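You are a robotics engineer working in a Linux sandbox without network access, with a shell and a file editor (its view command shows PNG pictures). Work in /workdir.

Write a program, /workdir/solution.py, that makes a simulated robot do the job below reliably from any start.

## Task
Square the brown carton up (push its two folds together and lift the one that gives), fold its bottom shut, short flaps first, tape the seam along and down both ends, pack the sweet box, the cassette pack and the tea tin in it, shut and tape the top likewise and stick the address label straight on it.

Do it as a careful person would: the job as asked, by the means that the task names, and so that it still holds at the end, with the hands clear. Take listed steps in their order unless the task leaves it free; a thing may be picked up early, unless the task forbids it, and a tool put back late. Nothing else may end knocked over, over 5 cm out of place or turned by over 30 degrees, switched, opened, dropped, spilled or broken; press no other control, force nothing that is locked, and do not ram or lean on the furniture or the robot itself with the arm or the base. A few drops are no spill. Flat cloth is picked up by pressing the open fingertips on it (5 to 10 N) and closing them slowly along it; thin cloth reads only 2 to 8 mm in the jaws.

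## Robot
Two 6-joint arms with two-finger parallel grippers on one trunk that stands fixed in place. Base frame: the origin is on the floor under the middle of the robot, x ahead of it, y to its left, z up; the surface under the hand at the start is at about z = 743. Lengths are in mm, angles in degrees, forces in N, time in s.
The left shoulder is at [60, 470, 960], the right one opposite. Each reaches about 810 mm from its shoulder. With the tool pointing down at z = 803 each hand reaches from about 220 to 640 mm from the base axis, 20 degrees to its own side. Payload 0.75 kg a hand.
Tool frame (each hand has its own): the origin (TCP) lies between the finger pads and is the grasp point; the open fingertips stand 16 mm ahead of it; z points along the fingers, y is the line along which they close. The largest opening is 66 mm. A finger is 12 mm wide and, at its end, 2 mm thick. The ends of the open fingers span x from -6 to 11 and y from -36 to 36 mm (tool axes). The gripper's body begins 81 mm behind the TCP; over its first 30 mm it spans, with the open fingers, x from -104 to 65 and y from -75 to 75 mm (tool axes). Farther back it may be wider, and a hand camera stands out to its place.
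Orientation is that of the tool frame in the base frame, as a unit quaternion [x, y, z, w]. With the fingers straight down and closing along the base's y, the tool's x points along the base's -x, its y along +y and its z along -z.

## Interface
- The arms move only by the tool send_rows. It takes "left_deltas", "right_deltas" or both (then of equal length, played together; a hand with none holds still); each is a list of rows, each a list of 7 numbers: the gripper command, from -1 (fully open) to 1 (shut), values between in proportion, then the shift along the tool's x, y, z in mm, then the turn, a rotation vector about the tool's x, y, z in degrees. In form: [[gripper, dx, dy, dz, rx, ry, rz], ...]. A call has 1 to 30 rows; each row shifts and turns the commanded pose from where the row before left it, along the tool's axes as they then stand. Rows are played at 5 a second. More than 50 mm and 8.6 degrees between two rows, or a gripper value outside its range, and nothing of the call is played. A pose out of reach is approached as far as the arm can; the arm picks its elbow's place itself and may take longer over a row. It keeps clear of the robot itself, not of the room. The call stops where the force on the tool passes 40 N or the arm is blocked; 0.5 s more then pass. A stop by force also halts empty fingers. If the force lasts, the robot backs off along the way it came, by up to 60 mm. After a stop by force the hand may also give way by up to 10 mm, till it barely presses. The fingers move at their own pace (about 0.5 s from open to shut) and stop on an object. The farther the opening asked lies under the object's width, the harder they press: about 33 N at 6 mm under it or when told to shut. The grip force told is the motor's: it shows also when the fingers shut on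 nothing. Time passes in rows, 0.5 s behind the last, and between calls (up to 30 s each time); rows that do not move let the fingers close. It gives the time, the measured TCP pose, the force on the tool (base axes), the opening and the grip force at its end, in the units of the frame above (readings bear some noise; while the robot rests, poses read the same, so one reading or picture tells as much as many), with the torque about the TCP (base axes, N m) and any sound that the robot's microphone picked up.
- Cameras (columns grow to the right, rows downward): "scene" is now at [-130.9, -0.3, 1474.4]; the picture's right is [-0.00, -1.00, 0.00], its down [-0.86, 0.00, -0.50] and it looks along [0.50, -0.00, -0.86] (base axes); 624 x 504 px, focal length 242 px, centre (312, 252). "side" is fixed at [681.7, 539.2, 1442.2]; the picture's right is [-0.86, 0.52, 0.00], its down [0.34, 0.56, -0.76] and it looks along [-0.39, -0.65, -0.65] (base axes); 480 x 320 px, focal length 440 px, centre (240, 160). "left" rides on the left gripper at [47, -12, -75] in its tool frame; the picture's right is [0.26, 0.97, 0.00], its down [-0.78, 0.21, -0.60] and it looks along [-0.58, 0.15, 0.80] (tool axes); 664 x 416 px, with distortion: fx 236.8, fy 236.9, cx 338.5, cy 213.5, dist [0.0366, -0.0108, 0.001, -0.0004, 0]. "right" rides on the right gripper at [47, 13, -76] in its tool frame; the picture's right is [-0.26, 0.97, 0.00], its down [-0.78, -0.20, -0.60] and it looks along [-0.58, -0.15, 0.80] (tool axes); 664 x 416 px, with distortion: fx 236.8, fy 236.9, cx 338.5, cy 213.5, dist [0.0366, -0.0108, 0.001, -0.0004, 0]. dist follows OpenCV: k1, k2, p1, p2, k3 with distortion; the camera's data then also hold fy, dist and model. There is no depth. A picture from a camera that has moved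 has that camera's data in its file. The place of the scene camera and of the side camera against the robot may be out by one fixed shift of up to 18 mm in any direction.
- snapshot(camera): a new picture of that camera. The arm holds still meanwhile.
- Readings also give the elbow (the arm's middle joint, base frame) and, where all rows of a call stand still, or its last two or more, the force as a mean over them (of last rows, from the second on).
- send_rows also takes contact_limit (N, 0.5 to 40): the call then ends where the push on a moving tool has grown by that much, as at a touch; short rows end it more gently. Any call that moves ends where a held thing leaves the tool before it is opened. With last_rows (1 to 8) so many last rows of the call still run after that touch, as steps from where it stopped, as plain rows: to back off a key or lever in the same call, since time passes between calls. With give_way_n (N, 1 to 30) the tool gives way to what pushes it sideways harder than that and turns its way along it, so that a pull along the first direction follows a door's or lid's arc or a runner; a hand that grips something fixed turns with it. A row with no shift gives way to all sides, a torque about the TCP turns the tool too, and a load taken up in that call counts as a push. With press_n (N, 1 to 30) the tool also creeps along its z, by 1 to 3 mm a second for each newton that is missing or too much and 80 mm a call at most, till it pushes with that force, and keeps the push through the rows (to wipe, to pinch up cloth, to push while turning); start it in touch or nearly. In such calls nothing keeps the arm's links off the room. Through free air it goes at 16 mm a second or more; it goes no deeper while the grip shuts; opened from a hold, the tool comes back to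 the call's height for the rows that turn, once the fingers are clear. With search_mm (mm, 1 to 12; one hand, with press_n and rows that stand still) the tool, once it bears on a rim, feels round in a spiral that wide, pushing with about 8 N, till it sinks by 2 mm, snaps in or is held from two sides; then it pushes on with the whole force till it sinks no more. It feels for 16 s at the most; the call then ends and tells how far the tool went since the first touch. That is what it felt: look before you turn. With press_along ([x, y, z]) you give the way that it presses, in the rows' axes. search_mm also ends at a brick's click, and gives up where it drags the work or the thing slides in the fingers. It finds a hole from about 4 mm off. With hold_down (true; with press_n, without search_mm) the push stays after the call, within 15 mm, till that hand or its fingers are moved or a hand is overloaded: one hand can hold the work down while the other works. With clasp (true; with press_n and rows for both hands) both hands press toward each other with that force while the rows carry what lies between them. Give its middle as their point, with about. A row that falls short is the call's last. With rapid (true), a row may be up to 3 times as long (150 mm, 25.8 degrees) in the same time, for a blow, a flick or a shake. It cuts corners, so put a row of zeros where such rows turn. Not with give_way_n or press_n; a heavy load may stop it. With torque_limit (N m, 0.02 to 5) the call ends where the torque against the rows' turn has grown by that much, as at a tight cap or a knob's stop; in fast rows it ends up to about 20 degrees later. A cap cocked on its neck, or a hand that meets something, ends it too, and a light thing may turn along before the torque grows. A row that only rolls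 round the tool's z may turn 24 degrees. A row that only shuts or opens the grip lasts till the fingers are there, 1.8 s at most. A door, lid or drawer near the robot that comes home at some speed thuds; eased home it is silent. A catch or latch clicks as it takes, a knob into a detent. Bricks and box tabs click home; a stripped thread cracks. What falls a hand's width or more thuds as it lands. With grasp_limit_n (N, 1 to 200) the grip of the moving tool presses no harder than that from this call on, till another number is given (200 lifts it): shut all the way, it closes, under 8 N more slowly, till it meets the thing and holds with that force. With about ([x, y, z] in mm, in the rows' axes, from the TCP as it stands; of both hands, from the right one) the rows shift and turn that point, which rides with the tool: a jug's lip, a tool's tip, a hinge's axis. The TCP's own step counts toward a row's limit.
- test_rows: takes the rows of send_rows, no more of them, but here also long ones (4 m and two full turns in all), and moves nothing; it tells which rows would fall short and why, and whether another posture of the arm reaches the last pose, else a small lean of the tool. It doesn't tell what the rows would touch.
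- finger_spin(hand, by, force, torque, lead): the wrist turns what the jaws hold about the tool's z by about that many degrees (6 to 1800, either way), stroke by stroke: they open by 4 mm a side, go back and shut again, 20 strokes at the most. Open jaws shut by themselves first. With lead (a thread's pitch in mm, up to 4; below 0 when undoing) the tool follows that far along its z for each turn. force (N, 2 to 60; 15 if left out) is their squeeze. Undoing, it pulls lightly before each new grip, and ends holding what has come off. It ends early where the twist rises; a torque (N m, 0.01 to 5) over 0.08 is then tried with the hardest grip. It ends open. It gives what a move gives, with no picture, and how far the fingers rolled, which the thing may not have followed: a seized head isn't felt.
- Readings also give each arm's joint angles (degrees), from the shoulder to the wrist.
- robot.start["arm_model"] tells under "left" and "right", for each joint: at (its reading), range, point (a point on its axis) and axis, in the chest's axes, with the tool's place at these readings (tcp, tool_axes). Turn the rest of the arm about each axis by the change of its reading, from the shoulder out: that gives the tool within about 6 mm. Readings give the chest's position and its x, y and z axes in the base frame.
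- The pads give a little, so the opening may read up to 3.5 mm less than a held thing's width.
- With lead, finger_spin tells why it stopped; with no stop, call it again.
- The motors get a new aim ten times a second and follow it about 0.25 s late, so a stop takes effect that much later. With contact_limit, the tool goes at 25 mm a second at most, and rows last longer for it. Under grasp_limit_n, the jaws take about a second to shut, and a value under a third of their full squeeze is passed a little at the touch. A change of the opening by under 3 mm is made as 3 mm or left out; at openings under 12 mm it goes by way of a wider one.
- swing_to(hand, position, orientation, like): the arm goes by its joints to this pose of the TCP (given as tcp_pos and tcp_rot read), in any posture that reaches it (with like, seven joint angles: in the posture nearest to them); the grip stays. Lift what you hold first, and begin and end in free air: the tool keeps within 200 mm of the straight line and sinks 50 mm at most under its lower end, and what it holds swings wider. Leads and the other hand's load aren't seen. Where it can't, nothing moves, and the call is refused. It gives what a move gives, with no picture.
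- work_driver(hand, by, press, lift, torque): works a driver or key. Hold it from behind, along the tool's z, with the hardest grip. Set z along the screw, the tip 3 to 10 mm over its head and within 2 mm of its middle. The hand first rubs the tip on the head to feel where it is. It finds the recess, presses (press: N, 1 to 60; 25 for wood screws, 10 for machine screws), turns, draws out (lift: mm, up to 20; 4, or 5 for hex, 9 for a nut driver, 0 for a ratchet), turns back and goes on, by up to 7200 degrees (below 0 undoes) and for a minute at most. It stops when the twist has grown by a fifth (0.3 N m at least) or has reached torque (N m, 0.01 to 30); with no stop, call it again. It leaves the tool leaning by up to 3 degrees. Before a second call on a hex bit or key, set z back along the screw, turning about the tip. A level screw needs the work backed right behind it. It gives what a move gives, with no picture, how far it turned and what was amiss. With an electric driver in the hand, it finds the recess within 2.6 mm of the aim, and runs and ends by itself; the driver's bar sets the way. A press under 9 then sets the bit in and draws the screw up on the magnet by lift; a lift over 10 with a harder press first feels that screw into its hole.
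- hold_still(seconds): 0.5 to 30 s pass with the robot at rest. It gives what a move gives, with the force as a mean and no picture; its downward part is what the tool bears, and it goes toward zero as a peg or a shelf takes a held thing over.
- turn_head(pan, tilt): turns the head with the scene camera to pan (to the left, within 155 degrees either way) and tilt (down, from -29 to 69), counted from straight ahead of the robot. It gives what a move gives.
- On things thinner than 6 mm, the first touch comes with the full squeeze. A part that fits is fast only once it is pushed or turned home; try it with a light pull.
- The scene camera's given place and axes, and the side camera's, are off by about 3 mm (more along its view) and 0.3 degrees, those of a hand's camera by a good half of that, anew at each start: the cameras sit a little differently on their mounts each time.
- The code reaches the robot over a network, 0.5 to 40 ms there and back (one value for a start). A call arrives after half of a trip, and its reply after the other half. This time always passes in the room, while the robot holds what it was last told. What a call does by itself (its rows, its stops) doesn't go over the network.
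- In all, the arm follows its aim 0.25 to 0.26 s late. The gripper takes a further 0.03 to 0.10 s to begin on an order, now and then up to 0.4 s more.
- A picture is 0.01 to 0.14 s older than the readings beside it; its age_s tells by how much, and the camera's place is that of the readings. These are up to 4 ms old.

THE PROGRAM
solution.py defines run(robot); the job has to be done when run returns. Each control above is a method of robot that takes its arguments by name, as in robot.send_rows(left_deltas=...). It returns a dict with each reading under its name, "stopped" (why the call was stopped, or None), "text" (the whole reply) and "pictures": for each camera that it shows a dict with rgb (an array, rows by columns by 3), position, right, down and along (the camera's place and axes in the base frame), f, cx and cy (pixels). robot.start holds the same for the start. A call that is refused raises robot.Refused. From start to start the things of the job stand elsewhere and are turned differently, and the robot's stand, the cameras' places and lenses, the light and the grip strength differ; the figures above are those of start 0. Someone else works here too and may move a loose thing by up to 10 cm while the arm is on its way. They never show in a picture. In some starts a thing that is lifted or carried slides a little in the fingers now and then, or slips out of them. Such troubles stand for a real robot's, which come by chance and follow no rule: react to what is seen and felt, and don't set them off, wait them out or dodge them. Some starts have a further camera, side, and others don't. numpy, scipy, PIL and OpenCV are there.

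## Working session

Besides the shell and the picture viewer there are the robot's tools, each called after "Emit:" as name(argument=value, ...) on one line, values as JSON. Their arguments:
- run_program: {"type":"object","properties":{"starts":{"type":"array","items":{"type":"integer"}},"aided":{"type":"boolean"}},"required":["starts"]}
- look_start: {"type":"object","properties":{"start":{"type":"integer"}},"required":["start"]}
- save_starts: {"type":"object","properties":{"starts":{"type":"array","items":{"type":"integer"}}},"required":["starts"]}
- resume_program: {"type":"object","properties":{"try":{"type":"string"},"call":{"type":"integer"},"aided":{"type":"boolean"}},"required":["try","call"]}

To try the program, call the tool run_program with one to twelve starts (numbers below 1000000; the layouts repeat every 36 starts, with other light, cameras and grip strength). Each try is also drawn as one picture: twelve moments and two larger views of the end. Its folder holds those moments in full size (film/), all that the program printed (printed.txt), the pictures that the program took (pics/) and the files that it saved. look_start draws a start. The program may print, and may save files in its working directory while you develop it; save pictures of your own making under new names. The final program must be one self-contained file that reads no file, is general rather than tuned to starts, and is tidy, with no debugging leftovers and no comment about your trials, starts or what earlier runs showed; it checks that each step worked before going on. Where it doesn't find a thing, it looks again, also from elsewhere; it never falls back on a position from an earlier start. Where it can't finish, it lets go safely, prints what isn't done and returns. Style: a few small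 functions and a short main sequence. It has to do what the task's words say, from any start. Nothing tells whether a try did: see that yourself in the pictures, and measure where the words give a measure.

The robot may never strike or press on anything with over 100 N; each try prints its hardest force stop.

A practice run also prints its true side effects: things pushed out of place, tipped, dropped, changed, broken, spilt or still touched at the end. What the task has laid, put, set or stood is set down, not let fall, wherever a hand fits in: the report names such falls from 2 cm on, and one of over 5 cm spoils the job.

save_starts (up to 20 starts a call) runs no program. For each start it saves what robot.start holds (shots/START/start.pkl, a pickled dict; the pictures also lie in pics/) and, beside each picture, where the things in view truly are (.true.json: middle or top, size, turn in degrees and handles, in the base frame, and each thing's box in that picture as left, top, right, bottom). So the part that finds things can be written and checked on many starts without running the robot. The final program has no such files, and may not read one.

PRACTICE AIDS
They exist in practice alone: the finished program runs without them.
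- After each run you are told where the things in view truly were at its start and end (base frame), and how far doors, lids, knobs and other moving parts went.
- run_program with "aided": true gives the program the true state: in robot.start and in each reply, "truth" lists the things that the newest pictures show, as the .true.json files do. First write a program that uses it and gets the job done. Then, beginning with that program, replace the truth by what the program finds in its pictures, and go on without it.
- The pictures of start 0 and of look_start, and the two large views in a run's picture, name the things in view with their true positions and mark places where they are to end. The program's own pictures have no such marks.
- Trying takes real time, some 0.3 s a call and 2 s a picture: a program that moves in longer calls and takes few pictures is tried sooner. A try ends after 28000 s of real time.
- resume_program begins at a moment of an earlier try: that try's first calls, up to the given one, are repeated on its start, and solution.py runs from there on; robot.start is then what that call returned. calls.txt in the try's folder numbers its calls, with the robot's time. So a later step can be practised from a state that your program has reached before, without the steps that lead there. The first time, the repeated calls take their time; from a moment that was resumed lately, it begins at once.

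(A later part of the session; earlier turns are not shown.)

```bash
cd /workdir; cat src/p4_arms.py
```

```text
# ---------------------------------------------------------------- moving the arms

LAG = np.array([0.15, 0.47, 0.34, 0.14, 0.22, 0.19])    # how far each joint trails its command by friction, when unloaded
GIVE = np.array([0.39, 0.36, 0.2, 0.9, 0.25, 2.5])      # how far each gives way per N m
OWN_WEIGHT = 7.6 * UP, -136 * UP                        # what the arm has to lift of itself, and where in the tool frame
MARGIN = 25                                             # kept round the arms on free ways

# A pose of the tool, the force with which one of its points is to push, and the jaws' opening.
Aim = namedtuple("Aim", "T force point width", defaults=(ZERO, ZERO, None))
# What a hand holds, the tool's pose on it, its weight and, in the tool frame, balls that fill it, its middle and its top.
Load = namedtuple("Load", "name grip weight balls middle top")
NO_LOAD = Load(None, None, 0, np.zeros((0, 4)), ZERO, ZERO)


def load_of(name, grip):
    weight, body = (5, GUN_BALLS) if name == "tape gun" else (1, balls(3, *(CORNERS + UP) * GOODS[name] / 2 + UP * 12 * (CORNERS < 0)))
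    return Load(name, grip, weight, np.column_stack([apply(inv(grip), body[:, :3]), body[:, 3]]), apply(inv(grip), (20, 0, 29)), grip[2, :3])


class Arm:
    """An arm: where it is meant to be, and what its soft joints have to be told for that."""

    def __init__(self, hand, state, reading):
        self.hand, self.state, self.bias, self.load = hand, state, np.zeros(6), NO_LOAD
        self.width, self.exact = reading[hand + "_width"], False
        self.read(reading)
        self.meant, self.sent, self.sent_pose, self.way, self.force = self.joints, self.joints, self.told, np.zeros(6), ZERO

    def read(self, reading):
        self.joints = np.delete(np.array(reading[self.hand + "_joint angles"], float), 2)
        self.opening = reading[self.hand + "_width"]
        self.told = pose(reading[self.hand + "_tcp_pos"], Rotation.from_quat(reading[self.hand + "_tcp_rot"]).as_matrix())

    @property
    def q(self):
        return self.meant + self.state[self.hand]

    @property
    def aim(self):
        return forward(self.hand, self.q)

    @property
    def tool(self):
        """Where the tool truly is."""
        return forward(self.hand, self.joints + self.state[self.hand])

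    def posture(self, T):
        """The posture for a pose that is nearest to the present one."""
        options = [self.q + wrap(inverse(self.hand, T[None], bend)[0] - self.q) for bend in (1, -1)]
        return min(options, key=lambda q: norm(q - self.q) - 20 * min(leeway(q), 0))

    def balls(self, postures, width=None):
        return arm_balls(self.hand, postures, self.opening if width is None else width, self.load.balls)

    def command(self, q, force=ZERO, point=ZERO):
        """The joint command that takes the arm on to this posture, pushing with this force."""
        self.way = np.clip(self.way + (q - self.q) * 10, -1, 1)
        self.meant, self.force = q - self.state[self.hand], force
        sag = GIVE * (joint_torques(self.hand, q, *OWN_WEIGHT) + joint_torques(self.hand, q, UP * self.load.weight, self.load.middle))
        push, lag = GIVE * joint_torques(self.hand, q, force, point), (LAG + 0.42 * np.abs(sag)) * self.way
        return np.clip(self.meant + sag + push + lag + self.bias, LOWEST - 4, HIGHEST + 4)

    def line(self, aim, count):
        """Commands and openings for a straight way in so many steps."""
        postures = inverse(self.hand, between(self.aim, aim.T, shares(count)), np.sign(self.q[4]))
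        if leeway(postures) < -8 or np.abs(postures[0] - self.q).max() > 170:
            raise Failed(f"the {self.hand} arm does not reach")
        forces = self.force + np.outer(shares(count), aim.force - self.force)
        widths = np.linspace(self.width, self.width if aim.width is None else aim.width, count + 1)[1:]
        self.width = widths[-1]
        return [(self.command(q, force, aim.point), width) for q, force, width in zip(postures, forces, widths)]

    def row(self, sent, width):
        step = inv(self.sent_pose) @ forward(self.hand, sent)
        self.sent, self.sent_pose = sent, forward(self.hand, sent)
        return [float(v) for v in (np.clip(1 - width / 33, -1, 1), *step[:3, 3], *rotvec(step))]


def rows_needed(hand, a, b):
    return max(steps(forward(hand, a), forward(hand, b), 40, 6.5), int(np.abs(b - a).max() / 12) + 1)


def glide(a, b, step):
    """Postures from one to another, by about so many millimetres."""
    return a + np.outer(shares(int(np.abs((b - a) * [10, 10, 8, 4, 6, 4]).max() / step) + 1), b - a)


def leeway(postures):
    """How near the joints come to their ends. The last degrees of a stretching elbow add little reach."""
    return min(((postures - LOWEST) / (1, 1, 2, 1, 1, 1)).min(), (HIGHEST - postures).min())


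def dense(poses, length, angle):
    return np.concatenate([[poses[0]], *[between(A, B, shares(steps(A, B, length, angle))) for A, B in zip(poses, poses[1:])]])


class Arms:
    """Both arms, with straight moves and free ways round what obstacles() lists."""

    def __init__(self, robot, state, obstacles):
        self.robot, self.state, self.obstacles = robot, state, obstacles
        self.arm = {hand: Arm(hand, state, robot.start) for hand in SIDE}

    def __getitem__(self, hand):
        return self.arm[hand]

    def call(self, control, **arguments):
        """Gives why the call was stopped, where that does no harm."""
        try:
            reading = getattr(self.robot, control)(**arguments)
        except self.robot.Refused as refusal:
            raise Refused(str(refusal)) from None
        trouble = reading["stopped"] or next((key for key in reading if "out of reach" in key), None)
        for arm in self.arm.values():
            arm.read(reading)
            if reading["stopped"] or trouble and arm.hand + "_deltas" in arguments:
                arm.sent, arm.sent_pose, arm.exact = arm.joints, arm.told, False
        emptied = [hand for hand in SIDE if trouble and "the held thing left" in trouble and (f"({hand} hand)" in trouble or hand == arguments.get("hand"))]
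        if trouble and not emptied:
            raise Failed(trouble)
        for hand, arm in self.arm.items():
            if arm.load.name and (hand in emptied or arm.opening < arm.width + 2):
                name, arm.load = arm.load.name, NO_LOAD
                raise Lost(name)
        return trouble

    def play(self, commands, **options):
        """Send the hands' lists of joint commands and openings as rows."""
        moments, last = [], {hand: self[hand].sent for hand in commands}
        for moment in zip(*commands.values()):
            moment = dict(zip(commands, moment))
            count = max(rows_needed(hand, last[hand], sent) for hand, (sent, _) in moment.items())
            moments += [{hand: (last[hand] + share * (sent - last[hand]), width) for hand, (sent, width) in moment.items()}
                        for share in shares(count)]
            last = {hand: sent for hand, (sent, _) in moment.items()}
        for i in range(0, len(moments), 30):
            rows = {hand + "_deltas": [self[hand].row(*m[hand]) for m in moments[i:i + 30]] for hand in commands}
            stop = self.call("send_rows", **rows, **options)
            if stop:
                done = i + int(re.search(r"\d+", stop)[0])
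                return self.play({hand: [m[hand] for m in moments[max(done - 1, 1):]] for hand in commands})

    def move(self, step=30, **paths):
        """Move one hand or both in straight lines, by so many millimetres a row."""
        commands = {hand: [] for hand in paths}
        for moment in zip(*paths.values()):
            count = max(steps(self[hand].aim, aim.T, step, 2 + step / 6) for hand, aim in zip(paths, moment))
            for hand, aim in zip(paths, moment):
                commands[hand] += self[hand].line(aim, count)
        self.play(commands)

    def follow(self, paths, **legs):
        """Run these legs of the hands' paths, each by so many millimetres a row. The leg "near" ends in free air."""
        for leg, step in legs.items():
            moves = {hand: path[leg] for hand, path in paths.items() if leg in path}
            self.move(step, **moves)
            if leg == "near":
                self.learn(*moves)

    def grip(self, hand, width, force=200):
        self[hand].width = width
        self.play({hand: [(self[hand].sent, width)] * 2}, grasp_limit_n=force)
        return self[hand].opening

    def ease(self, hand):
        """Stop pushing, and let go of what is pinched."""
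        arm = self[hand]
        if not arm.load.name and arm.width > 10:
            arm.width = max(arm.width, 50)
        self.play({hand: [(arm.command(arm.joints + self.state[hand]), arm.width)]})

    def wait(self, seconds):
        self.call("hold_still", seconds=seconds)

    def learn(self, *hands):
        """In free air: make up from now on for what the joints fall short by."""
        for hand in hands:
            self[hand].bias += 0.2 * np.clip(self[hand].meant - self[hand].joints, -1.5, 1.5)

    def room(self, hand, postures, parts):
        """For each posture and ball of an arm, the distance to the parts and to the other arm."""
        other = self[OTHER[hand]]
        (middles, radii), (places, sizes) = self[hand].balls(postures), other.balls([other.q])
        room = np.minimum(distance(middles, parts), (norm(middles[:, :, None] - places[0]) - sizes).min(2))
        return room - radii, middles

    def rate(self, hand, path, parts, load=NO_LOAD):
        """How well an arm can follow a path (below 0: not at all), and its postures on the way."""
        aims = [aim for leg in path.values() for aim in leg]
        ratings, poses = [], dense([aim.T for aim in aims], 40, 15)
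        for bend in (1, -1):
            postures = inverse(hand, poses, bend)
            rating = min(leeway(postures), 12)
            if rating > -6:
                swing = np.abs(np.diff(postures[:, 3], prepend=postures[0, 3])).max()
                middles, radii = arm_balls(hand, postures, max(aim.width or 0 for aim in aims), load.balls)
                height = (middles[..., 2] - radii)[:, :BODY_BALLS].min() - self.state["table"][3]
                rating = min(rating, (distance(middles, parts) - radii - 5).min() / 2, height, (90 - swing) / 5, np.abs(postures[:, 4]).min() - 5)
            ratings.append((rating - np.abs(postures[:, 3]).max() / 100, postures))
        return max(ratings, key=first)

    def choose(self, hand, paths, parts, load=NO_LOAD):
        """The best of some paths, earlier ones being liked better: its rating, the postures on it and the path."""
        return best_of((*self.rate(hand, path, parts, load), path) for path in paths)

    def route(self, hand, goal, but):
        """Postures through which an arm gets to the goal without touching anything."""
        arm, parts, random = self[hand], self.obstacles(*but), np.random.default_rng(0)
        end_room, end_places = self.room(hand, np.array([arm.q, goal]), parts)

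        def clear(a, b, margin):
            postures = glide(a, b, 25)
            room, places = self.room(hand, postures, parts)
            needed = np.where(norm(places[:, None] - end_places) < 130, end_room - 4, margin).min(1)
            tops = forward(hand, postures)[:, 2, :3] @ arm.load.top
            return (room >= np.minimum(needed, margin)).all() and tops.min() > -0.25

        if clear(arm.q, goal, MARGIN):
            return [goal]
        for margin in (MARGIN, MARGIN / 3):
            shifts = [UP * 70, UP * 150, UP * 250, *random.normal((-40, 0, 130), 90, (8, 3))]
            outs, ins = ([end, *[q for q in (shifted(hand, end, s) for s in shifts) if clear(end, q, margin)]]
                         for end in (arm.q, goal))
            ways = [[a, b] for a in outs for b in ins]
            for _ in range(150):
                a, b = random.choice(outs), random.choice(ins)
                ways.append([a, np.clip(random.normal((a + b) / 2 - [0, 20, 0, 0, 0, 0], 25), LOWEST, HIGHEST), b])
            for way in sorted(ways, key=lambda way: norm(np.diff([arm.q, *way, goal], axis=0)).sum()):
                if all(clear(a, b, margin) for a, b in zip(way, way[1:])):
                    return [*way, goal]
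        raise Failed(f"the {hand} arm finds no free way")

    def jump(self, hand, sent):
        """Go to a nearby command by the joints. Unlike rows this gets through a straight wrist, and leaves no doubt where the command is."""
        arm, T = self[hand], forward(hand, sent)
        try:
            self.call("swing_to", hand=hand, position=T[:3, 3].tolist(), like=np.insert(sent, 2, 0).tolist(),
                      orientation=Rotation.from_matrix(T[:3, :3]).as_quat().tolist())
            arm.sent, arm.sent_pose, arm.exact = sent, T, True
        except Refused:
            self.play({hand: [(sent, arm.width)]})

    def swing(self, hand, goals, step=40):
        """Move an arm through some postures."""
        arm, rows = self[hand], []
        for a, b in zip([arm.q, *goals], goals):
            commands = [(arm.command(q), arm.width) for q in glide(a, b, step)]
            for straight, group in itertools.groupby(commands, lambda command: abs(command[0][4]) < 10):
                if straight:
                    self.play({hand: rows})
                    rows = []
                    for sent, _ in list(group)[::-8][::-1]:
                        self.jump(hand, sent)
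                else:
                    rows += group
        self.play({hand: rows})

    def travel(self, hand, goal, width=None, but=()):
        """Take an arm to a posture by a free way."""
        arm = self[hand]
        if width is not None and width < arm.width:
            self.grip(hand, width)
        self.swing(hand, self.route(hand, goal, but), 25 if arm.load.weight else 40)
        if not arm.exact:
            self.jump(hand, arm.sent)
        self.learn(hand)
        if width is not None and width > arm.width:
            self.grip(hand, width)
```

```bash
cd /workdir; cat src/p5_cell.py
```

```text
# ---------------------------------------------------------------- what is known of the work

PARK = np.array([-10, -35, 125, 0, 70, 0.0])
SURVEY = np.array([[0, -5, 105, 0, 80, 0], [0, -15, 115, 40, 80, -60], [5, 0, 135, 75, 65, 40], [25, 15, 90, 45, 70, 90],
                   [50, 30, 70, 0, 65, -100], [70, 0, 110, -20, 40, -10], [75, -10, 138, -70, 45, 60],
                   [10, -15, 140, -100, -45, -90.0]])
# Where the things are looked for: the middle of a region, its half sizes, and their turns.
ANYWHERE = (480, -200), (300, 660)
REGIONS = {"sweet box": (*ANYWHERE, range(0, 180, 10)), "cassette pack": (*ANYWHERE, range(0, 180, 10)), "tea tin": (*ANYWHERE, [0]),
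           "tape gun": (*ANYWHERE, range(-180, 180, 8)), "feeder": (*ANYWHERE, range(-180, 1, 12)),
           "carton": ((450, -130), (220, 320), range(-135, -40, 3)), "leaflet": ((740, -250), (170, 350), range(-125, -55, 3)),
           "table": ((580, -230), (140, 330), range(-116, -64, 2))}
THINGS = [name for name in REGIONS if name != "table"]
UNSEEN = [block(pose((520, 0, 750), rot(Y * 36)), (0, -900, 0), (200, 300, 335)), block(pose(), (0, -2000, 0), (2000, 2000, 830))]


def grid(x, y, step):
    """Level shifts of up to so much either way."""
    return np.array([(*place, 0) for place in itertools.product(*(np.arange(-(r // step), r // step + 1) * step for r in (x, y)))], float)


class Cell:
    """The table and the things on it. Their state is x, y, turn and height; that of the arms and cameras is their error."""

    def __init__(self, robot):
        self.robot = robot
        self.errors = {name: np.zeros(6) for name in ("left", "right", "left camera", "right camera", "scene camera")}
        self.state = {name: np.zeros(6) for name in self.errors}
        self.state.update(table=np.array([550, -200, -90, 741.0]), square=np.array([2.0]), flaps=np.zeros(4), slip=np.zeros(6))
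        self.lying, self.flipped, self.taped, self.toppled, self.wood, self.views = True, False, False, {}, None, []
        self.arms = Arms(robot, self.state, self.obstacles)

    def spot(self, place):
        x, y, turned, height = (*place, 0)[:4]
        return pose((x, y, height + self.state["table"][3]), rot(UP * turned))

    def place(self, T):
        return np.array([*T[:2, 3], heading(T[:3, 0]), T[2, 3] - self.state["table"][3]])

    def frame(self, name):
        for arm in self.arms.arm.values():
            if arm.load.name == name:
                return arm.tool @ pose(self.state["slip"][:3], rot(self.state["slip"][3:])) @ inv(arm.load.grip)
        T, square = self.spot(self.state[name]), self.state["square"][0]
        if name != "carton":
            return T @ TOPPLED[name] if self.toppled.get(name) else T
        if self.lying:
            return T @ pose((WIDTH / 2 * cos(square), 0, WIDTH / 2 * sin(square) + CARD), rot(X * 90))
        return T @ pose(UP * (LID if self.flipped else STAND))

    def parts(self, name):
        if name == "plate":
            return [PLATE]
        if name == "table":
            return [block(self.spot(self.state[name][:3]), (-584, -346, -25), (584, 346, 0), self.wood)]
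        if name == "carton":
            return carton_parts(self.frame(name), self.state["square"][0], None if self.taped else self.state["flaps"],
                                None if self.flipped else np.zeros(4))
        return SHAPES[name](self.frame(name))

    def obstacles(self, *but):
        if self.wood is None:
            return TRUNK + UNSEEN
        table, but = self.spot(self.state["table"][:3]), [*but, *[self.arms[hand].load.name for hand in SIDE]]
        walls = [block(table, (-900, 360, 0), (900, 900, 900)), block(table, (610, -346, 0), (900, 900, 900))]
        return TRUNK + walls + [part for name in REGIONS if name in self.state and name not in but for part in self.parts(name)]

    def snap(self, camera):
        picture = self.robot.snapshot(camera=camera)["pictures"][camera]
        return View(camera, picture, *({hand: getattr(self.arms[hand], key) for hand in SIDE} for key in ("joints", "opening")))

    def fit(self, views, names, spreads, reaches=(4, 3, 2, 1.5)):
        priors = {name: (self.errors.get(name, self.state[name]), spread) for name, spread in spreads.items()}
        return fit_edges(views, self.state, lambda: [part for name in names for part in self.parts(name)],
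                         priors, self.obstacles("table", *names), reaches)

    def score(self, views, name, shifts=ZERO[None], coarse=1):
        """How well a thing matches the pictures when it is moved by each of the shifts."""
        parts, others = self.parts(name), self.obstacles("table", name) if name in THINGS else [PLATE]
        blurs = [0.7 * coarse ** (1 if view.camera == "scene" else 3) for view in views]
        return norm(np.column_stack([match(view, self.state, parts, others, shifts, blur) for view, blur in zip(views, blurs)]))

    def scan(self, views, name, middle, size, turns):
        """The places in a region where a thing matches the pictures best. Of many pictures, the first one makes the short list."""
        state, found, region = self.state, [], grid(*size, 12)
        taken = np.array([ZERO, *[apply(self.frame(other), UP * 5) for other in THINGS if other in state and other != name]])
        height = state[name][3] if name in state else 0
        for turned in turns:
            state[name] = np.array([*middle, turned, height], float)
            shifts = region[distance(taken - region[:, None], self.parts(name)).min(1) > 4]
            rough = self.score(views if len(views) <= 3 else views[:1], name, shifts, 2)
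            short = np.argsort(-rough)[:40]
            shifts = (shifts[short, None] + 3 * CORNERS[::2] * (1, 1, 0)).reshape(-1, 3)
            scores = np.repeat(rough[short], 4) + self.score(views, name, shifts, 1.15)
            found.append((-scores.max(), state[name] + [*shifts[scores.argmax()], 0]))
        return [place for _, place in sorted(found, key=first)[:4]]

    def fit_best(self, views, name, guesses, spreads, reaches=(4, 3, 2, 1.5), doubt=0):
        """Fit a thing from some guesses of the first entry of spreads, and keep the best fit. One far from the first guess is doubted."""
        before, key, fitted = {key: self.state[key] for key in spreads}, next(iter(spreads)), []
        for guess in guesses:
            self.state.update({key: np.array(value, float) for key, value in {**before, key: guess}.items()})
            self.fit(views, [name], spreads, reaches)
            trust = 1 - doubt * min(norm(self.state[key] - guesses[0]) / 60, 1)
            fitted.append((trust * self.score(views, name)[0], {key: self.state[key] for key in spreads}))
        score, best = max(fitted, key=first)
        self.state.update(best)
        return score

    def find(self, views, name, *region):
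        """Search a region for a thing."""
        return self.fit_best(views, name, self.scan(views, name, *region), {name: (20, 20, 8, 0)})

    def track(self, views, name):
        """Search round the place where a thing is expected. The arms' errors may give a little, to be right just there."""
        expected, turns = self.state[name], np.array([0] if name == "tea tin" else [-14, -7, 0, 7, 14])
        spreads = {name: (12, 12, 5 * turns.any(), 0), **{view.camera: [0.15] * 6 for view in views if view.camera in SIDE}}
        if name == "carton" and self.state["square"][0] > 3 and not self.taped:
            spreads.update(square=[0 if self.flipped else 4], flaps=[0 if self.lying else 6, 0] * 2)
        guesses = self.scan(views, name, expected[:2], (132, 132), expected[2] + turns)
        return self.fit_best(views, name, [expected, *guesses[:3]], spreads, (8, 5, 3, 2), 0.15)

    def track_opened(self, views):
        """Track the lying carton, which may have sprung back by any angle."""
        before = dict(self.state)

        def fitted(angle):
            self.state.update(before, square=np.array([angle], float))
            return self.track(views, "carton"), dict(self.state)

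        score, best = best_of(map(fitted, (89, 75, 60, 47, 35, 23, 11)), 0.55, 100)
        self.state.update(best)
        return score

    def track_flaps(self, views, before):
        """Each flap is where it is expected, halfway there or where it was before."""
        for flap in np.flatnonzero(np.abs(self.state["flaps"] - before) > 25):
            flaps = self.state["flaps"]
            guesses = [flaps + share * (before - flaps) * (np.arange(4) == flap) for share in (0, 0.5, 1)]
            self.fit_best(views, "carton", guesses, {"flaps": [8] * 4}, (6, 3), 0.04)

    def align(self, hand, views):
        """Find roughly by how much an arm's joints are misread."""
        parts = [part for name in THINGS for part in self.parts(name)]
        for blur, spread in ((5, 2.5), (2.5, 1)):
            strokes = [stroke_ends(parts, *seen_strokes(view, self.state, parts, TRUNK, 6 * blur)) for view in views]

            def score(errors):
                total = np.zeros(len(errors))
                for view, ends in zip(views, strokes):
                    places = forward(hand, view.joints[hand] + errors) @ inv(forward(hand, view.joints[hand])) @ view.told
                    uv = view.pixels(apply(inv(places), ends[::len(ends) // 100 + 1].reshape(-1, 3)))
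                    total += edge_score(view, uv.reshape(len(errors), -1, 2, 2), blur).sum(1)
                return total

            self.state[hand] = search(score, self.state[hand], spread * np.array([0.6, 0.5, 0.5, 1, 1, 1]))

    def calibrate(self, views):
        """Find the things. Then fit them, the table's height and the errors of the arms and cameras to all pictures at once."""
        self.wood = tuple(np.median(sample(views[0].rgb, views[0].project(self.state, (520, -200, 740) + grid(150, 400, 20))), 0))
        for name, region in REGIONS.items():
            self.find(views[:1], name, *region)
        places = {name: (20, 20, 5 * (name != "tea tin"), 0) for name in THINGS}
        places.update({"table": (0, 0, 0, 10), "scene camera": [9] * 3 + [0.3] * 3})
        self.fit(views[:1], [*THINGS, "plate"], places, (6, 4, 3, 2))
        for hand in SIDE:
            self.align(hand, [view for view in views if view.camera == hand])
            places.update({hand: (1.5, 0.7, 0.7, 3, 3, 3), hand + " camera": [2] * 3 + [0.2] * 3})
        self.fit(views, [*THINGS, "plate"], places, (12, 10, 8, 5, 4))
        for name in THINGS:
            if name == "carton" or self.score(views, name)[0] < 0.6:
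                self.find(views, name, *REGIONS[name])
        self.find(views[:1], "table", *REGIONS["table"])
        met = self.fit(views, [*THINGS, "plate"], places, (5, 3, 2))
        self.errors = {name: self.state[name].copy() for name in self.errors}
        return met.mean()

    def survey(self):
        """Look at the table with the head and, from many sides, with both hands."""
        self.arms.call("turn_head", pan=-10, tilt=52)
        for hand in SIDE:
            self.arms.travel(hand, PARK, 66)
        views = [self.snap("scene")]
        for hand in SIDE:
            for posture in SURVEY:
                self.arms.travel(hand, posture)
                views.append(self.snap(hand))
            self.arms.travel(hand, PARK)
        if self.calibrate(views) < 0.15:
            raise Failed("the things on the table are not made out")

    def locate(self, name, *hands):
        """Look where a thing is now, with the head and these hands."""
        self.views, expected = [self.snap(camera) for camera in ("scene", *hands)], self.state[name]
        opened = name == "carton" and self.lying and self.state["square"][0] > 3
        self.sure = self.track_opened(self.views) if opened else self.track(self.views, name)
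        if self.sure < 0.25:
            self.state[name] = expected
            raise Lost(name)

    def seek(self, views, name):
        """Search the table and the robot's plate for a thing that may have fallen."""
        found, turns = [], range(0, 180, 15) if name in GOODS else self.state[name][2] + np.arange(-48, 49, 6)
        regions = {0: ANYWHERE, PLATE_TOP - self.state["table"][3]: ((30, 0), (140, 380))}
        for toppled, height in itertools.product({False, name in TOPPLED}, regions if name in GOODS else [0]):
            self.toppled[name], self.state[name] = toppled, np.array([0, 0, 0, height])
            score = self.find(views, name, *regions[height], range(0, 360, 8) if name == "tape gun" else turns)
            found.append((score, toppled, self.state[name]))
        score, self.toppled[name], self.state[name] = max(found, key=first)
        if name in GOODS and distance(apply(self.spot(self.state[name]), UP * 5), self.parts("carton")) < 4:
            self.state[name][3] = 9
        return score

    def recover(self, name, hand):
        """Look all over for a lost thing, from more and more sides."""
        views, expected = [self.snap(camera) for camera in ("scene", hand)], self.state[name]
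        for posture in SURVEY[3:7]:
            if self.seek(views, name) > 0.3:
                return
            self.state[name] = expected
            self.arms.travel(hand, posture)
            views = [self.snap(camera) for camera in (hand, "scene")]
        raise Failed(f"the {name} is not to be found")

    def tape_gaps(self):
        """How far from the seam's middle, along it and on down the ends, the newest pictures show no tape. It is redder than the card."""
        B, way = self.frame("carton"), np.arange(-END - 52, END + 53, 2)
        down, seen = np.maximum(np.abs(way) - END, 0), np.abs(np.abs(way) - END) < 9
        points = np.stack(np.broadcast_arrays(np.clip(way, -END, END), np.c_[[-12, 12, -50, -38, 38, 50]], LID - down), -1)
        for view in self.views:
            uv, eye = view.project(self.state, apply(B, points)), inv(B) @ view.place(self.state)
            red = np.log(sample(view.blurred(0.7), uv)) @ (2, 0, -2)
            in_sight = sample(view.clear(self.state), uv)[2:].any(0) & ((down == 0) | (np.sign(way) * eye[0, 3] > END))
            seen |= in_sight & (red[:2].min(0) - red[2:].max(0) > 0.2)
        return np.abs(way[~seen])

    def locate_held(self, hand):
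        """Look how the load sits in a hand."""
        self.track_held([self.snap(camera) for camera in (hand, "scene")], self.arms[hand])

    def track_held(self, views, arm):
        name, slides, guesses = arm.load.name, grid(21, 21, 3)[:, [0, 2, 1]], [np.zeros(6)]
        for pitch in (-4, 0, 4):
            self.state["slip"][4] = pitch
            scores = self.score(views[:1], name, slides @ arm.tool[:3, :3].T, 1.8) * (1 - norm(slides) / 200)
            guesses.append([*slides[scores.argmax()], 0, pitch, 0])
        self.fit_best(views, name, guesses, {"slip": (3, 1, 3, 1, 1.5, 1), arm.hand: [0.15] * 6}, (12, 8, 5, 3), 0.3)
        arm.load = load_of(name, inv(self.frame(name)) @ arm.tool)
        self.state["slip"] = np.zeros(6)
```

```bash
cd /workdir; cat src/p6_ways.py
```

```text
# ---------------------------------------------------------------- the hands' paths
# A path is a dict of legs, each a list of aims. These functions give the paths that a hand may take for one step.
# B is the carton's pose, with x along its seam and z up; F is the place on the table under it.

TIP, PAD = np.array([9.0, 0, 16]), np.array([2.0, 0, 16])       # the fingers' end: its edge under the camera, its middle


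def raised(T, height):
    return pose(UP * height) @ T


def pointing(azimuth, lean):
    """The fingers point down, but by so much toward the azimuth, with the hand's camera beneath."""
    return rot(UP * azimuth) @ rot(Y * (180 - lean))


def touch(B, place, R, force=ZERO, width=None, point=TIP):
    return Aim(B @ pose(place - R @ point, R), B[:3, :3] @ force, point, width)


def drag_paths(start, goal, hand, alone=False):
    """Draw the flat carton over the table under the fingertips. One hand alone leads it; it takes both to turn it."""
    way = apply(inv(start), goal[:3, 3])
    spot = X * 50 + way / norm(way / (80, 45, 1) + 1e-6) if alone else X * (-90 if hand == "left" else 95)
    for lean, azimuth in itertools.product((10, 14), (0, 30, -30) if hand == "left" else (180, 140, 90, 270)):
        def aim(F, height, push=0):
            return touch(F, spot + UP * (height + np.interp(spot[0], (-110, 40), (7, 12))), pointing(azimuth, lean), -UP * push, 0, PAD)

        yield {"near": [aim(start, 45), aim(start, 12)], "touch": [aim(start, 0), aim(start, -1, 6)],
               "carry": [aim(goal, -1, 6)], "leave": [aim(goal, 3), aim(goal, 45)]}


def unturned(start, goal):
    """Where the flat carton is drawn to before it is turned."""
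    return pose(apply(goal, X * 30) - apply(start, X * 30)) @ start


def square_paths(F, hand, squeeze=0, level=11, opened=0):
    """Push the folds together and lift the right one in an arc; then draw it far past square, as the card springs back.

    While the push is hard, the left fingers stand edgewise, so that they do not wedge in between the layers."""
    for sway, way in itertools.product((0, 12), (1, -1)):
        def aim(u, height, tilt, force=ZERO):
            spin = np.interp(tilt, (26, 38), (90, 0)) * (hand == "left")
            R = rot(X * sway) @ axes((SIDE[hand] * sin(tilt), 0, -cos(tilt)), (sin(spin), -way * cos(spin), 0))
            width, point = (0, (2 + 5 * sin(spin), -2 * way * cos(spin), 16)) if hand == "left" else (66, (2, -33 * way, 12))
            return touch(F, (u, 0, height), R, force, width, np.array(point, float))

        def by_fold(gap, above, push=0):
            return aim(LENGTH / 2 + WIDTH * cos(opened) + gap, max(level + above, WIDTH * sin(opened) + above / 2), 17, -X * push)

        def arc(angle):
            angle = max(angle, opened + 3)
            fold = np.array([LENGTH + WIDTH * cos(angle), 0, WIDTH * sin(angle)])
            force = np.interp(angle, (8, 25, 50), (squeeze + 4, 13, 6)) * unit(fold)
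            if hand == "left":
                return aim(-107, 1, np.interp(angle, (10, 95), (20, 49)), force * X - 2 * UP)
            return aim(fold[0] - 108, fold[2], 18.5 - angle / 10, -force)

        def over(angle, push, above=0):
            return aim(112 + WIDTH * cos(angle), 14 + WIDTH * sin(angle) + above, -5, -(UP + X / 4) * push)

        if hand == "left":
            path = {"near": [aim(-123, 60, 20), aim(-123, 14, 20)],
                    "touch": [aim(u, 1, 20, X * squeeze * (u > -110) - 2 * UP) for u in (-123, -123, -111, -109, -109, -109)],
                    "pop": [aim(-108, 1, tilt, X * squeeze - 2 * UP) for tilt in (20, 20, 18, 16, 18, 20, 23, 25, 23, 20)]}
            rest = {"leave": [aim(-112, 3, 46), aim(-150, 45, 46), aim(-215, 105, 46)]}
        else:
            path = {"near": [by_fold(18, 50), by_fold(14, 6)], "touch": [*[by_fold(gap, 0) for gap in (11, 9, 1)], *[by_fold(0, 0, squeeze)] * 3],
                    "pop": [by_fold(0, 14, squeeze)] * 10}
            rest = {"press": [aim(122, 146, 10, -9 * UP - 4 * X), aim(122, 160, -2, -9 * UP - 2 * X)],
                    "over": [*[over(a, 9) for a in (90, 100, 110, 120)], over(120, 5, -29)], "back": [over(120, 0, -18), over(118, 0, 62)]}
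        yield {**path, "start": [arc(15), arc(25), arc(36)], "lift": [arc(50), arc(65), arc(85)], **rest}


def clasp(poses, side, spot, width, squeeze, attitude):
    """Press on an end wall of the carton through a list of its poses; attitude(B) is the hand's, in the carton's axes."""
    def aim(B, gap, force=0):
        return touch(B, (-side * (END + gap), *spot), attitude(B), side * X * force, width, PAD)

    start, end = poses[0], poses[-1]
    return {"touch": [aim(start, 22), aim(start, 8), aim(start, 0), aim(start, 0, squeeze)],
            "carry": [aim(B, 0, squeeze) for B in [*dense(poses, 25, 7), end]], "leave": [aim(end, 0), aim(end, 6), aim(end, 22)]}


def roll_paths(B, F, angle, hand):
    """Lift the carton, roll it about its seam and set it down at F. The open fingertips only grip when nearly square on it."""
    flip = angle == -180
    lifted, end = raised(B, F[2, 3] + 185 - B[2, 3]), raised(F, 185) @ turn(X * 180 * flip)
    poses = [B, lifted, lifted @ turn(X * angle / 2), end, raised(end, (LID if flip else STAND) - 185)]
    for roll in (0, -15, 15, -30, 30):
        R = rot(X * (angle + roll)) @ axes(SIDE[hand] * X, -UP)
        yield clasp(poses, SIDE[hand], (0, -22), 66, 11, lambda B: R @ rot(Y * -10 * (B[2, :3] @ R[:, 0])))


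def slide_paths(poses, hand):
    """Slide the standing carton between the backs of the shut fingers."""
    side = SIDE[hand]
    for sway, way in itertools.product((0, -20, 20, -40, 45), (1, -1)):
        R = rot(X * sway) @ axes((side * sin(32), 0, -cos(32)), -way * Y)
        yield clasp(poses, side, (-52, 20), 0, 4, lambda B: R)


def flap_point(u, side, angle, radius, off):
    """A point by a long flap that is folded inward by the angle, so far off its middle plane to the outside."""
    return u, side * (HINGE[1] - radius * sin(angle) + off * cos(angle)), 53 + radius * cos(angle) + off * sin(angle)


def flare_paths(B, hand, _):
    """Fold a long flap outward."""
    side = SIDE[hand]
    legs = {"fold": [(0, 115, -22), (0, 55, -22), *[(-angle, 52, -4) for angle in range(0, 109, 18)]], "leave": [(-60, 52, -25), (-10, 115, -25)]}
    for lean, azimuth in itertools.product((30, 42), (0, -25, 25)):
        R = pointing(90 - 90 * side + azimuth, lean)
        yield {leg: [touch(B, flap_point(-8 * side, side, *point), R, width=0) for point in arc] for leg, arc in legs.items()}


SHORT_ARC = [(-35, 60), (-5, 55), (20, 42), (35, 22), (38, -2)]     # inward and upward from a short flap's hinge


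def tuck_paths(B, hand, _):
    """Fold a short flap of the empty carton right in and pinch it to its wall, so that it stays down."""
    side = SIDE[hand]
    legs = {"fold": [*[(*point, 66) for point in (*SHORT_ARC, (33, -15), (26, -27))], (22, -27, 50), (18, -27, 35), (14, -27, 16)],
            "leave": [(18, -27, 35), (26, -27, 66), (33, -15, 66), (38, 0, 66), (10, 105, 66)]}
    for tilt in (10, 20, 0, 25):
        R = rot(-Y * side * tilt) @ pointing(90, 25)
        yield {leg: [touch(B, (side * (inward - HINGE[0]), 45, 49 + up), R, width=width, point=16 * UP - Y * side * width / 2)
                     for inward, up, width in points] for leg, points in legs.items()}


def shut_paths(B, hand, flaps):
    """Both hands fold the short flaps. The left one straddles the far long flap and pinches it over them for the right one to press."""
    for lean, azimuth in itertools.product((45, 55, 35), (0, 15, -15)) if hand == "left" else ():
        def aim(inward, up, tilt, width=66, back=0):
            R = rot(X * tilt) @ pointing(azimuth, lean)
            place = np.array([inward - HINGE[0], 33 - flaps[FAR] / 4, 49 + up]) - R[:, 2] * back
            return touch(B, place, R, width=width, point=TIP - Y * (width / 2 + 1))

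        pinch, out = [aim(*SHORT_ARC[-1], 50, width) for width in (66, 55, 44, 33, 22, 22, 22, 22)], [aim(38, 3, 50, 36, 80)] * 3
        yield {"fold": [*[aim(*point, 0.8 * flaps[FAR]) for point in SHORT_ARC], *pinch, aim(38, 3, 50, 36), *out], "leave": out}
    for lean, azimuth in itertools.product((35, 45, 28), (160, 135, 180)) if hand == "right" else ():
        def aim(*place, push=0):
            return touch(B, place, pointing(azimuth, lean), -UP * push, 0)

        short, over = [aim(HINGE[0] - inward, -15, 49 + up) for inward, up in SHORT_ARC], [aim(75, -20, 140), aim(50, 46, 140), *[aim(50, 40, 75)] * 3]
        yield {"fold": [*short, *short[-1:] * 5, *over, aim(50, 38, LID), aim(50, 38, LID, push=14)],
               "leave": [aim(50, 38, LID + up) for up in (10, 50, 85)]}


def fold_paths(B, hand, flaps):
    """Both hands fold the long flaps, pushing against each other. A hand whose flap is far ahead backs the carton's wall instead."""
    angle = flaps[FAR if hand == "left" else NEAR]
    legs = {"fold": [(angle, 53, 32, 0), *[(a, 53, 3, 0) for a in np.linspace(angle, 50, 5)], (70, 53, 3, 6), (88, 53, 2, 12)],
            "leave": [(75, 53, 5, 0), (45, 53, 12, 0), (35, 53, 75, 0)]}
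    if angle > flaps[LONG].min() + 30:
        legs = {"fold": [(0, -12, 32, 0), *[(0, -12, 2, 0)] * 7], "leave": [(0, up, 32, 0) for up in (-12, 60)]}
    for leans, azimuth in itertools.product([(60, 45), (50, 45), (60, 53)], (-40, -25, -55) if hand == "left" else (115, 135, 90)):
        yield {leg: [touch(B, flap_point(0, SIDE[hand], *point), pointing(azimuth, np.interp(point[0], (20, 70), leans)), -UP * push, 0)
                     for *point, push in arc] for leg, arc in legs.items()}


def hold_path(B):
    """The left hand comes down with a finger on either long flap. Once the tape holds them, it moves beside the seam."""
    legs = {"hold": [(-60, 26, 80, -35, 66, 0), (-60, 24, 38, -35, 66, 0), (-60, 8, 20, -35, 66, 2), (-60, 2, 3, -35, 66, 6),
                     (-60, 0, 3, -50, 66, 6), (-60, 0, 0, -50, 66, 14)],
            "press": [(-60, 0, 0, -50, 66, 14)],
            "aside": [(-60, 0, 9, -50, 66, 0), (-45, 58, 8, -55, 0, 0), (-45, 58, 0, -55, 0, 0), (-45, 58, 0, -55, 0, 18)]}
    return {leg: [touch(B, (u, v, LID + up), pointing(azimuth, 50), -UP * push, width) for u, v, up, azimuth, width, push in points]
            for leg, points in legs.items()}


def shove_paths(G, goal):
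    """Slide the tape gun over the table by its handle."""
    for lean, azimuth in itertools.product((0, 15, -15, 30, -30), (0, 180)):
        aims = [touch(T, (-52, -17.5, 12), pointing(azimuth, lean), point=PAD) for T in (raised(G, 65), G, goal, raised(goal, 65))]
        yield {"touch": [aim._replace(width=56) for aim in aims[:2]], "carry": aims[2:3], "leave": aims[3:]}


def nudge_paths(F, way):
    """Push the feeder back by its front, beneath the label."""
    for azimuth in (90, 70, 110, 55, 125):
        def aim(y, push=0):
            return touch(F, (0, y - 50, 32), pointing(azimuth, 60), Y * push, 0)

        yield {"touch": [aim(-55), aim(-6)], "carry": [aim(0, 3), aim(way + 4, 7)], "leave": [aim(way - 55)]}


GUN_GRIP = pose((-56, -17.5, 24), axes((cos(50), 0, -sin(50)), UP))
GUN_HELD = pose((-56, -17.5, 24), axes((cos(39), 0, -sin(39)), UP))
CANT = 15       # the roller leans on its free end, which keeps the gun's side plate off the carton


def rolling(B, grip, u, down, face, slant, twist=0, push=0, v=0):
    """The roller bears on the carton so far along and below its top; face is -90 on the first end, 0 on top, 90 on the last.

    The gun slants by so much from the upright, and the hand is turned on by twist, as the gun yields in its grip."""
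    normal, travel = np.array([-sin(face), 0, cos(face)]), np.array([-cos(face), 0, -sin(face)])
    R = rot(-travel * CANT) @ axes(-Y, (sin(slant), 0, -cos(slant))) @ rot(X * twist / 2)
    T = B @ pose((u, v, LID - down) + 17.5 * normal, R) @ pose(-ROLLER) @ turn(-UP * twist, grip[:3, 3]) @ grip
    return Aim(T, B[:3, :3] @ (0.35 * travel - normal) * push, apply(inv(grip), ROLLER))


TAPING = {"near": [(END + 25, 20, -90, 12), (END + 22, 62, -90, 12)],
          "up": [(END + 2, 62, -90, 12), (END, 48, -90, 12, 8, 4), (END, 0, -90, 20, 8, 4), (END, 0, -45, 22, 6, 3),
                 (END - 10, 0, 0, 22, 4, 3), (80, 0, 0, 14, 2, 5), (55, 0, 0, 3, 0, 8), (30, 0, 0, 3, 0, 8)],
          "along": [(-95, 0, 0, 3, 0, 8), (-END - 4, 0, 0, 10, 0, 5), (-END - 10, -5, 45, 30, -2), (-END - 14, 19, 90, 66, -3, 0, -4)],
          "down": [(-END, 17, 90, 66, -3, 4, -4), (-END + 2, 19, 90, 66, -4, 7, -4), (-END + 3, 61, 90, 61, -4, 7, -4)],
          "cut": [(-END, 63, 90, 42, -5, 3), (-END - 25, 58, 90, 46, -3), (-END - 30, -40, 90, 30)]}


def tape_path(B, grip):
    return {leg: [rolling(B, grip, *point) for point in points] for leg, points in TAPING.items()}


def look_paths(B, hand):
    """Look at an end wall."""
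    for lean, turned in itertools.product((15, 30, 0), (0, -25, 25, -45, 45)):
        R = pointing(90 - 90 * SIDE[hand] + turned, lean)
        yield {"at": [touch(B, (-SIDE[hand] * END, 0, LID + 10) + 75 * np.cross(UP, R[:, 1]), R, width=66)]}


# Where each of the goods is to stand in the carton (x, y, turn) and how far the hand leans that puts it there.
PACKING = {"sweet box": (-25, 21, 8, 0), "cassette pack": (-30, -30, 8, 0), "tea tin": (72, -22, 0, 28)}


def goods_grip(name, azimuth, lean, off_centre=0):
    """A low thing is held by the very fingertips, to keep the gripper's body high."""
    length, width, height = GOODS[name]
    return pose((off_centre * (width - length) * cos(azimuth), 0, max(height - 15, 32)), pointing(azimuth, lean)) @ pose(X * -2)


def jaws_for(name):
    return min(GOODS[name][1] + 22, 66) if name in GOODS else 56


def pick_paths(name, T, grip):
    alike = range(0, 360, {"tea tin": 30, "tape gun": 360}.get(name, 180))
    ends = [T] if T[2, 2] > 0.5 else [T, T @ turn(Y * 180, UP * GOODS[name][2] / 2)]
    poses = (end @ turn(UP * angle) @ grip for end in ends for angle in alike)
    return ({"at": [Aim(P, width=jaws_for(name))]} for P in poses if abs(P[2, 1]) < 0.1 < -P[2, 2])


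def packing_grips(name):
    lean = PACKING[name][3]
    return [goods_grip(name, 0, lean), goods_grip(name, 180, -1.3 * lean)]


def pack_path(B, name, grip):
    """Into the middle of the carton's mouth, sideways and down onto its floor."""
    x, y, turned, _ = PACKING[name]
    places = [(0.6 * x, -25, 105), (0.7 * x, 0.6 * y, 45), (x, y, 25), (x, y, -35), (x, y, -47)]
    aims = [Aim(B @ pose(place, rot(UP * turned)) @ grip) for place in places]
    return {"lower": aims, "leave": aims[::-1]}


def label_aim(L, R, y, height, width):
    """The jaws lie over and under the near end of the label, whose middle is at L."""
    return touch(L, (0, y, height), R, width=width, point=PAD - 9 * UP)


def label_grips():
    for azimuth, way in itertools.product((0, 25, -25, 50, -50, 75, -75), (1, -1)):
        yield rot(X * -29) @ rot(UP * azimuth) @ axes(Y, way * X)


def peel_path(feeder, R):
    L = feeder @ OFFERED
    return {"near": [label_aim(L, R, -80, 8, 26), label_aim(L, R, -68, 8, 26)], "touch": [label_aim(L, R, -35, 8, 26)],
            "lift": [label_aim(L, R, -35, 34, 0), label_aim(L, R, -43, 80, 0)]}


def lay_path(L, R):
    return {"lay": [label_aim(L, R, *place, 0) for place in ((-22, 80), (-22, 46), (-30, 29), (-34, 16), (-35, 10))],
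            "leave": [label_aim(L, R, *place, 14) for place in ((-35, 15), (-35, 15), (-35, 15), (-68, 15), (-100, 45))]}


def smooth_paths(L):
    """Press the label's far end down, and all of it once the other hand has let go."""
    dabs = [(x, y, *dab) for y in (-30, 0, 30) for x in (-16, 16) for dab in ((8, 0), (0, 0), (0, 7), (0, 7), (8, 0))]
    legs = {"press": [(0, 25, 50, 0), (0, 25, 8, 0), (0, 25, 0, 0), (0, 25, 0, 7), (0, 25, 0, 7)], "dab": [(0, 25, 8, 0), *dabs, (16, 30, 50, 0)]}
    for lean, azimuth in itertools.product((25, 35, 45), (-90, -115, -65, -140, -40, -165, -15)):
        yield {leg: [touch(L, place, pointing(azimuth, lean), -UP * push, 0) for *place, push in points] for leg, points in legs.items()}
```

```bash
cd /workdir; cat src/p7_plan.py src/p9_main.py
```

```text
# ---------------------------------------------------------------- where to work


def lattice(low, high):
    return np.array(list(itertools.product(*(np.linspace(a, b, int((b - a) / 45) + 2) for a, b in zip(low, high)))))


# The room that the carton takes up when flat, while it is squared and rolled, when it stands, and with its flaps spread.
FLAT_ROOM = lattice((-112, -129, 0), (262, 129, 8))
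SQUARING_ROOM = np.vstack([lattice((-112, -129, 0), (200, 129, 160)), lattice((200, -129, 0), (255, 129, 50)),
                           apply(pose(X * -112, rot(Y * -45)), lattice((0, -129, 0), (0, 129, 155))), lattice((-END, -151, 120), (END, 151, 260))])
STANDING_ROOM = lattice((-END, -FLANK, 0), (END, FLANK, 260))
SPREAD_ROOM = lattice((-END, -155, 98), (END, 155, 150))
SHELF = np.array([(55, -85), (55, 80), (-50, 0)])      # the goods wait on the robot's plate, where both arms reach
SHELVED = block(pose(UP * PLATE_TOP), (-125, -105, 0), (110, 100, 70))
ASIDE = ("table", "carton", *GOODS)


def places_near(place, x, y, turns):
    """Places round the given one, the nearest first."""
    shifts = [shift + UP * turned for shift in grid(x, y, 25) for turned in turns]
    return [place[:3] + shift for shift in sorted(shifts, key=lambda shift: norm(shift * (1, 1, 4)))]


def best_place(places, ratings):
    """The place whose worst rating is best, and that rating. Early places need not be as good as late ones."""
    best = -20, places[0]
    for i, place in enumerate(places):
        needed, worst = best[0] + 0.5, 99
        for rating in ratings(place):
            worst = min(worst, rating)
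            if worst < needed:
                break
        else:
            best = worst, place
        if best[0] > (3 if i == 0 else 6 - i / 80):
            break
    return best


class Plan:
    """Where the tape gun and the label's feeder are to be, where the carton is squared and rolled, and where it is packed and taped."""

    def __init__(self, cell):
        self.cell, self.home, plans = cell, {name: cell.state[name] for name in ("tape gun", "feeder")}, []
        for back, aside in itertools.product((0, 34), (0, 60, 150)):
            cell.state.update(self.home, feeder=cell.place(cell.spot(self.home["feeder"]) @ pose(Y * back)))
            rating, gun = best_place(places_near(self.home["tape gun"][:3] - Y * aside, 250, 25 if aside else 150, range(-30, 46, 15)), self.gun_ratings)
            cell.state["tape gun"] = np.array([*gun, 0])
            squaring, self.square = best_place(places_near(np.array([380, -130, -90]), 125, 150, range(-14, 15, 7)), self.square_ratings)
            taping, tape = best_place(places_near(np.array([410, -110, -40]), 125, 175, range(-20, 31, 10)), self.tape_ratings)
            plans.append((min(rating, squaring, taping), gun, cell.state["feeder"], self.square, tape))
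            self.log = getattr(self, "log", []) + [(rating, gun, squaring, self.square, taping, tape)]
            if plans[-1][0] > 1.5:
                break
        cell.state.update({name: place.copy() for name, place in self.home.items()})
        _, self.gun, self.feeder, self.square, self.tape = max(plans, key=first)

    def rate(self, hand, paths, but=ASIDE, load=NO_LOAD, shelved=True):
        return self.cell.arms.choose(hand, paths, [SHELVED] * shelved + self.cell.obstacles(*but), load)[0]

    def clearance(self, room, poses, overhang, but=ASIDE):
        """Rates how freely something gets through these poses on the table."""
        points = apply(dense(poses, 40, 10), room)
        parts = [part for part in self.cell.obstacles(*but) if part is not PLATE or room is not FLAT_ROOM]
        parts.append(block(self.cell.frame("feeder") @ OFFERED, (-30, -45, -45), (30, 45, 0)))
        beyond = distance(points[:, room[:, 2] == 0] - UP * 12, self.cell.parts("table")).max(1)
        gaps = np.minimum(distance(points, parts).min(1) - 8, overhang - beyond) / 2
        return gaps[-1] if gaps.min() > gaps[0] - 1 else gaps.min()

    def gun_ratings(self, place):
        home, G, but = self.cell.frame("tape gun"), self.cell.spot(place), ("table", "tape gun", *GOODS)
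        yield self.rate("right", [{"at": [Aim(G @ GUN_GRIP, width=56)]}], but)
        if steps(home, G, 1, 1) > 1:
            yield self.clearance(np.vstack([lattice((-153, -28, 0), (-20, -7, 43)), lattice((-20, -55, 0), (153, 55, 55))]), [home, G], 20, but)
            yield self.rate("right", shove_paths(home, G), but)

    def square_ratings(self, place):
        start, F = self.cell.spot(self.cell.state["carton"]), self.cell.spot(place)
        halfway = unturned(start, F)
        yield min(self.clearance(SQUARING_ROOM, [F], 90), self.clearance(STANDING_ROOM, [F], 25))
        yield self.clearance(FLAT_ROOM, [start, halfway, F], 85) + 4
        for hand in SIDE:
            yield self.rate(hand, tuck_paths(raised(F, STAND), hand, 0))
            yield self.rate(hand, roll_paths(raised(F, STAND), F, -180, hand))
            yield self.rate(hand, roll_paths(F @ pose((20, 0, FLANK), rot(X * 90)), F, -90, hand))
            yield self.rate(hand, square_paths(F, hand))
            yield self.rate(hand, drag_paths(halfway, F, hand))
        yield self.rate("right", drag_paths(start, halfway, "right", True))

    def tape_ratings(self, place):
        start, F = self.cell.spot(self.square), self.cell.spot(place)
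        B, low = raised(F, STAND), raised(F, LID)
        yield self.clearance(STANDING_ROOM, [start, F], 25)
        yield self.clearance(np.vstack([STANDING_ROOM, SPREAD_ROOM]), [F], 25)
        for T, turned in itertools.product((B, low), (-4, 4)):
            yield self.rate("right", [tape_path(T @ turn(UP * turned), GUN_HELD)], (*ASIDE, "tape gun"), load_of("tape gun", GUN_HELD), T is B)
        for hand in SIDE:
            yield min(self.rate(hand, fold_paths(B, hand, np.zeros(4))), self.rate(hand, fold_paths(low, hand, np.array([-60, 90, 40, 90]))))
            yield min(self.rate(hand, shut_paths(low, hand, [-60] * 4)), self.rate(hand, flare_paths(low, hand, 0)))
            yield self.rate(hand, slide_paths([raised(start, LID), low], hand))
        yield min(self.rate("left", [hold_path(T)]) for T in (B, low))
        for name in GOODS:
            yield self.rate("right", (pack_path(low, name, grip) for grip in packing_grips(name)))

    def labelling(self, B):
        """The best way to label the carton at B: its rating, the grip, the hands that lay and press, and the label's pose on it."""
        arms, parts = self.cell.arms, self.cell.obstacles("table", "carton")
        box, low_box = (block(B, (-END, -FLANK, -LID), (END, FLANK, top)) for top in (LID, LID - 16))
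        places = [pose((0, 36 * side, LID), rot(UP * turned)) for side in (-1, 1) for turned in (-90, 90)]

        def rated(R, hands):
            peeling = arms.rate(hands[0], peel_path(self.cell.frame("feeder"), R), [box, *self.cell.obstacles(*ASIDE, "feeder")])[0]
            laying, L = max(((arms.rate(hands[0], lay_path(B @ L, R), [low_box, *parts])[0], L) for L in places), key=first)
            pressing = arms.choose(hands[1], smooth_paths(B @ L), parts)[0] if min(peeling, laying) > -6 else -6
            return min(peeling, laying, pressing), R, hands, L

        return best_of(itertools.starmap(rated, itertools.product(label_grips(), itertools.permutations(SIDE))), 4)

    def label_ratings(self, place):
        start, F = self.cell.spot(self.cell.state["carton"]), self.cell.spot(place)
        if steps(start, F, 1, 1) > 1:
            yield self.clearance(STANDING_ROOM, [start, F], 10)
            yield min(self.rate(hand, slide_paths([raised(start, LID), raised(F, LID)], hand)) for hand in SIDE)
        yield 3 * self.labelling(raised(F, LID))[0]

    def label_place(self):
        return best_place(places_near(self.cell.state["carton"], 50, 225, [0])[::2], self.label_ratings)[1]
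# ---------------------------------------------------------------- the job


def sequence(job):
    """The steps in their order: what each is for, and how it is done."""
    yield "finding the things", job.cell.survey
    plan = Plan(job.cell)
    for _ in range(len(GOODS) + 1):
        yield "making room", job.shelve
    yield "making room", job.shove_gun, plan.gun
    yield "making room", job.nudge_feeder, plan.feeder
    yield "making room", job.drag, plan.square
    yield "squaring the carton", job.square
    yield "standing it up", job.roll, -90, plan.square
    yield "shutting its bottom", job.bend, plan.square, tuck_paths, SHORT, 90
    yield "taping its bottom", job.tape, plan.tape, plan.gun
    yield "turning it over", job.slide, plan.square
    yield "turning it over", job.roll, -180, plan.square
    yield "spreading its flaps", job.bend, plan.tape, flare_paths, LONG, -60
    for name in GOODS:
        yield f"packing the {name}", job.pack, plan.tape, name
    yield "shutting its top", job.bend, plan.tape, shut_paths, [*SHORT, FAR], (88, 88, 40)
    yield "taping its top", job.tape, plan.tape, plan.gun
    yield "putting the tape gun back", job.shove_gun, plan.home["tape gun"]
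    yield "labelling it", job.slide, plan.label_place()
    yield "labelling it", job.label, plan
    yield "labelling it", job.check_label
    yield "taking the hands away", job.park, *SIDE


def run(robot):
    job = Job(robot)
    for purpose, *step in sequence(job):
        try:
            job.attempt(SIDE, *step)
        except Flawed as flaw:
            print(f"Not done well: {purpose} ({flaw}).")
        except Failed as failure:
            print(f"Not done: {purpose}, and all that follows it ({failure}).")
            return
```

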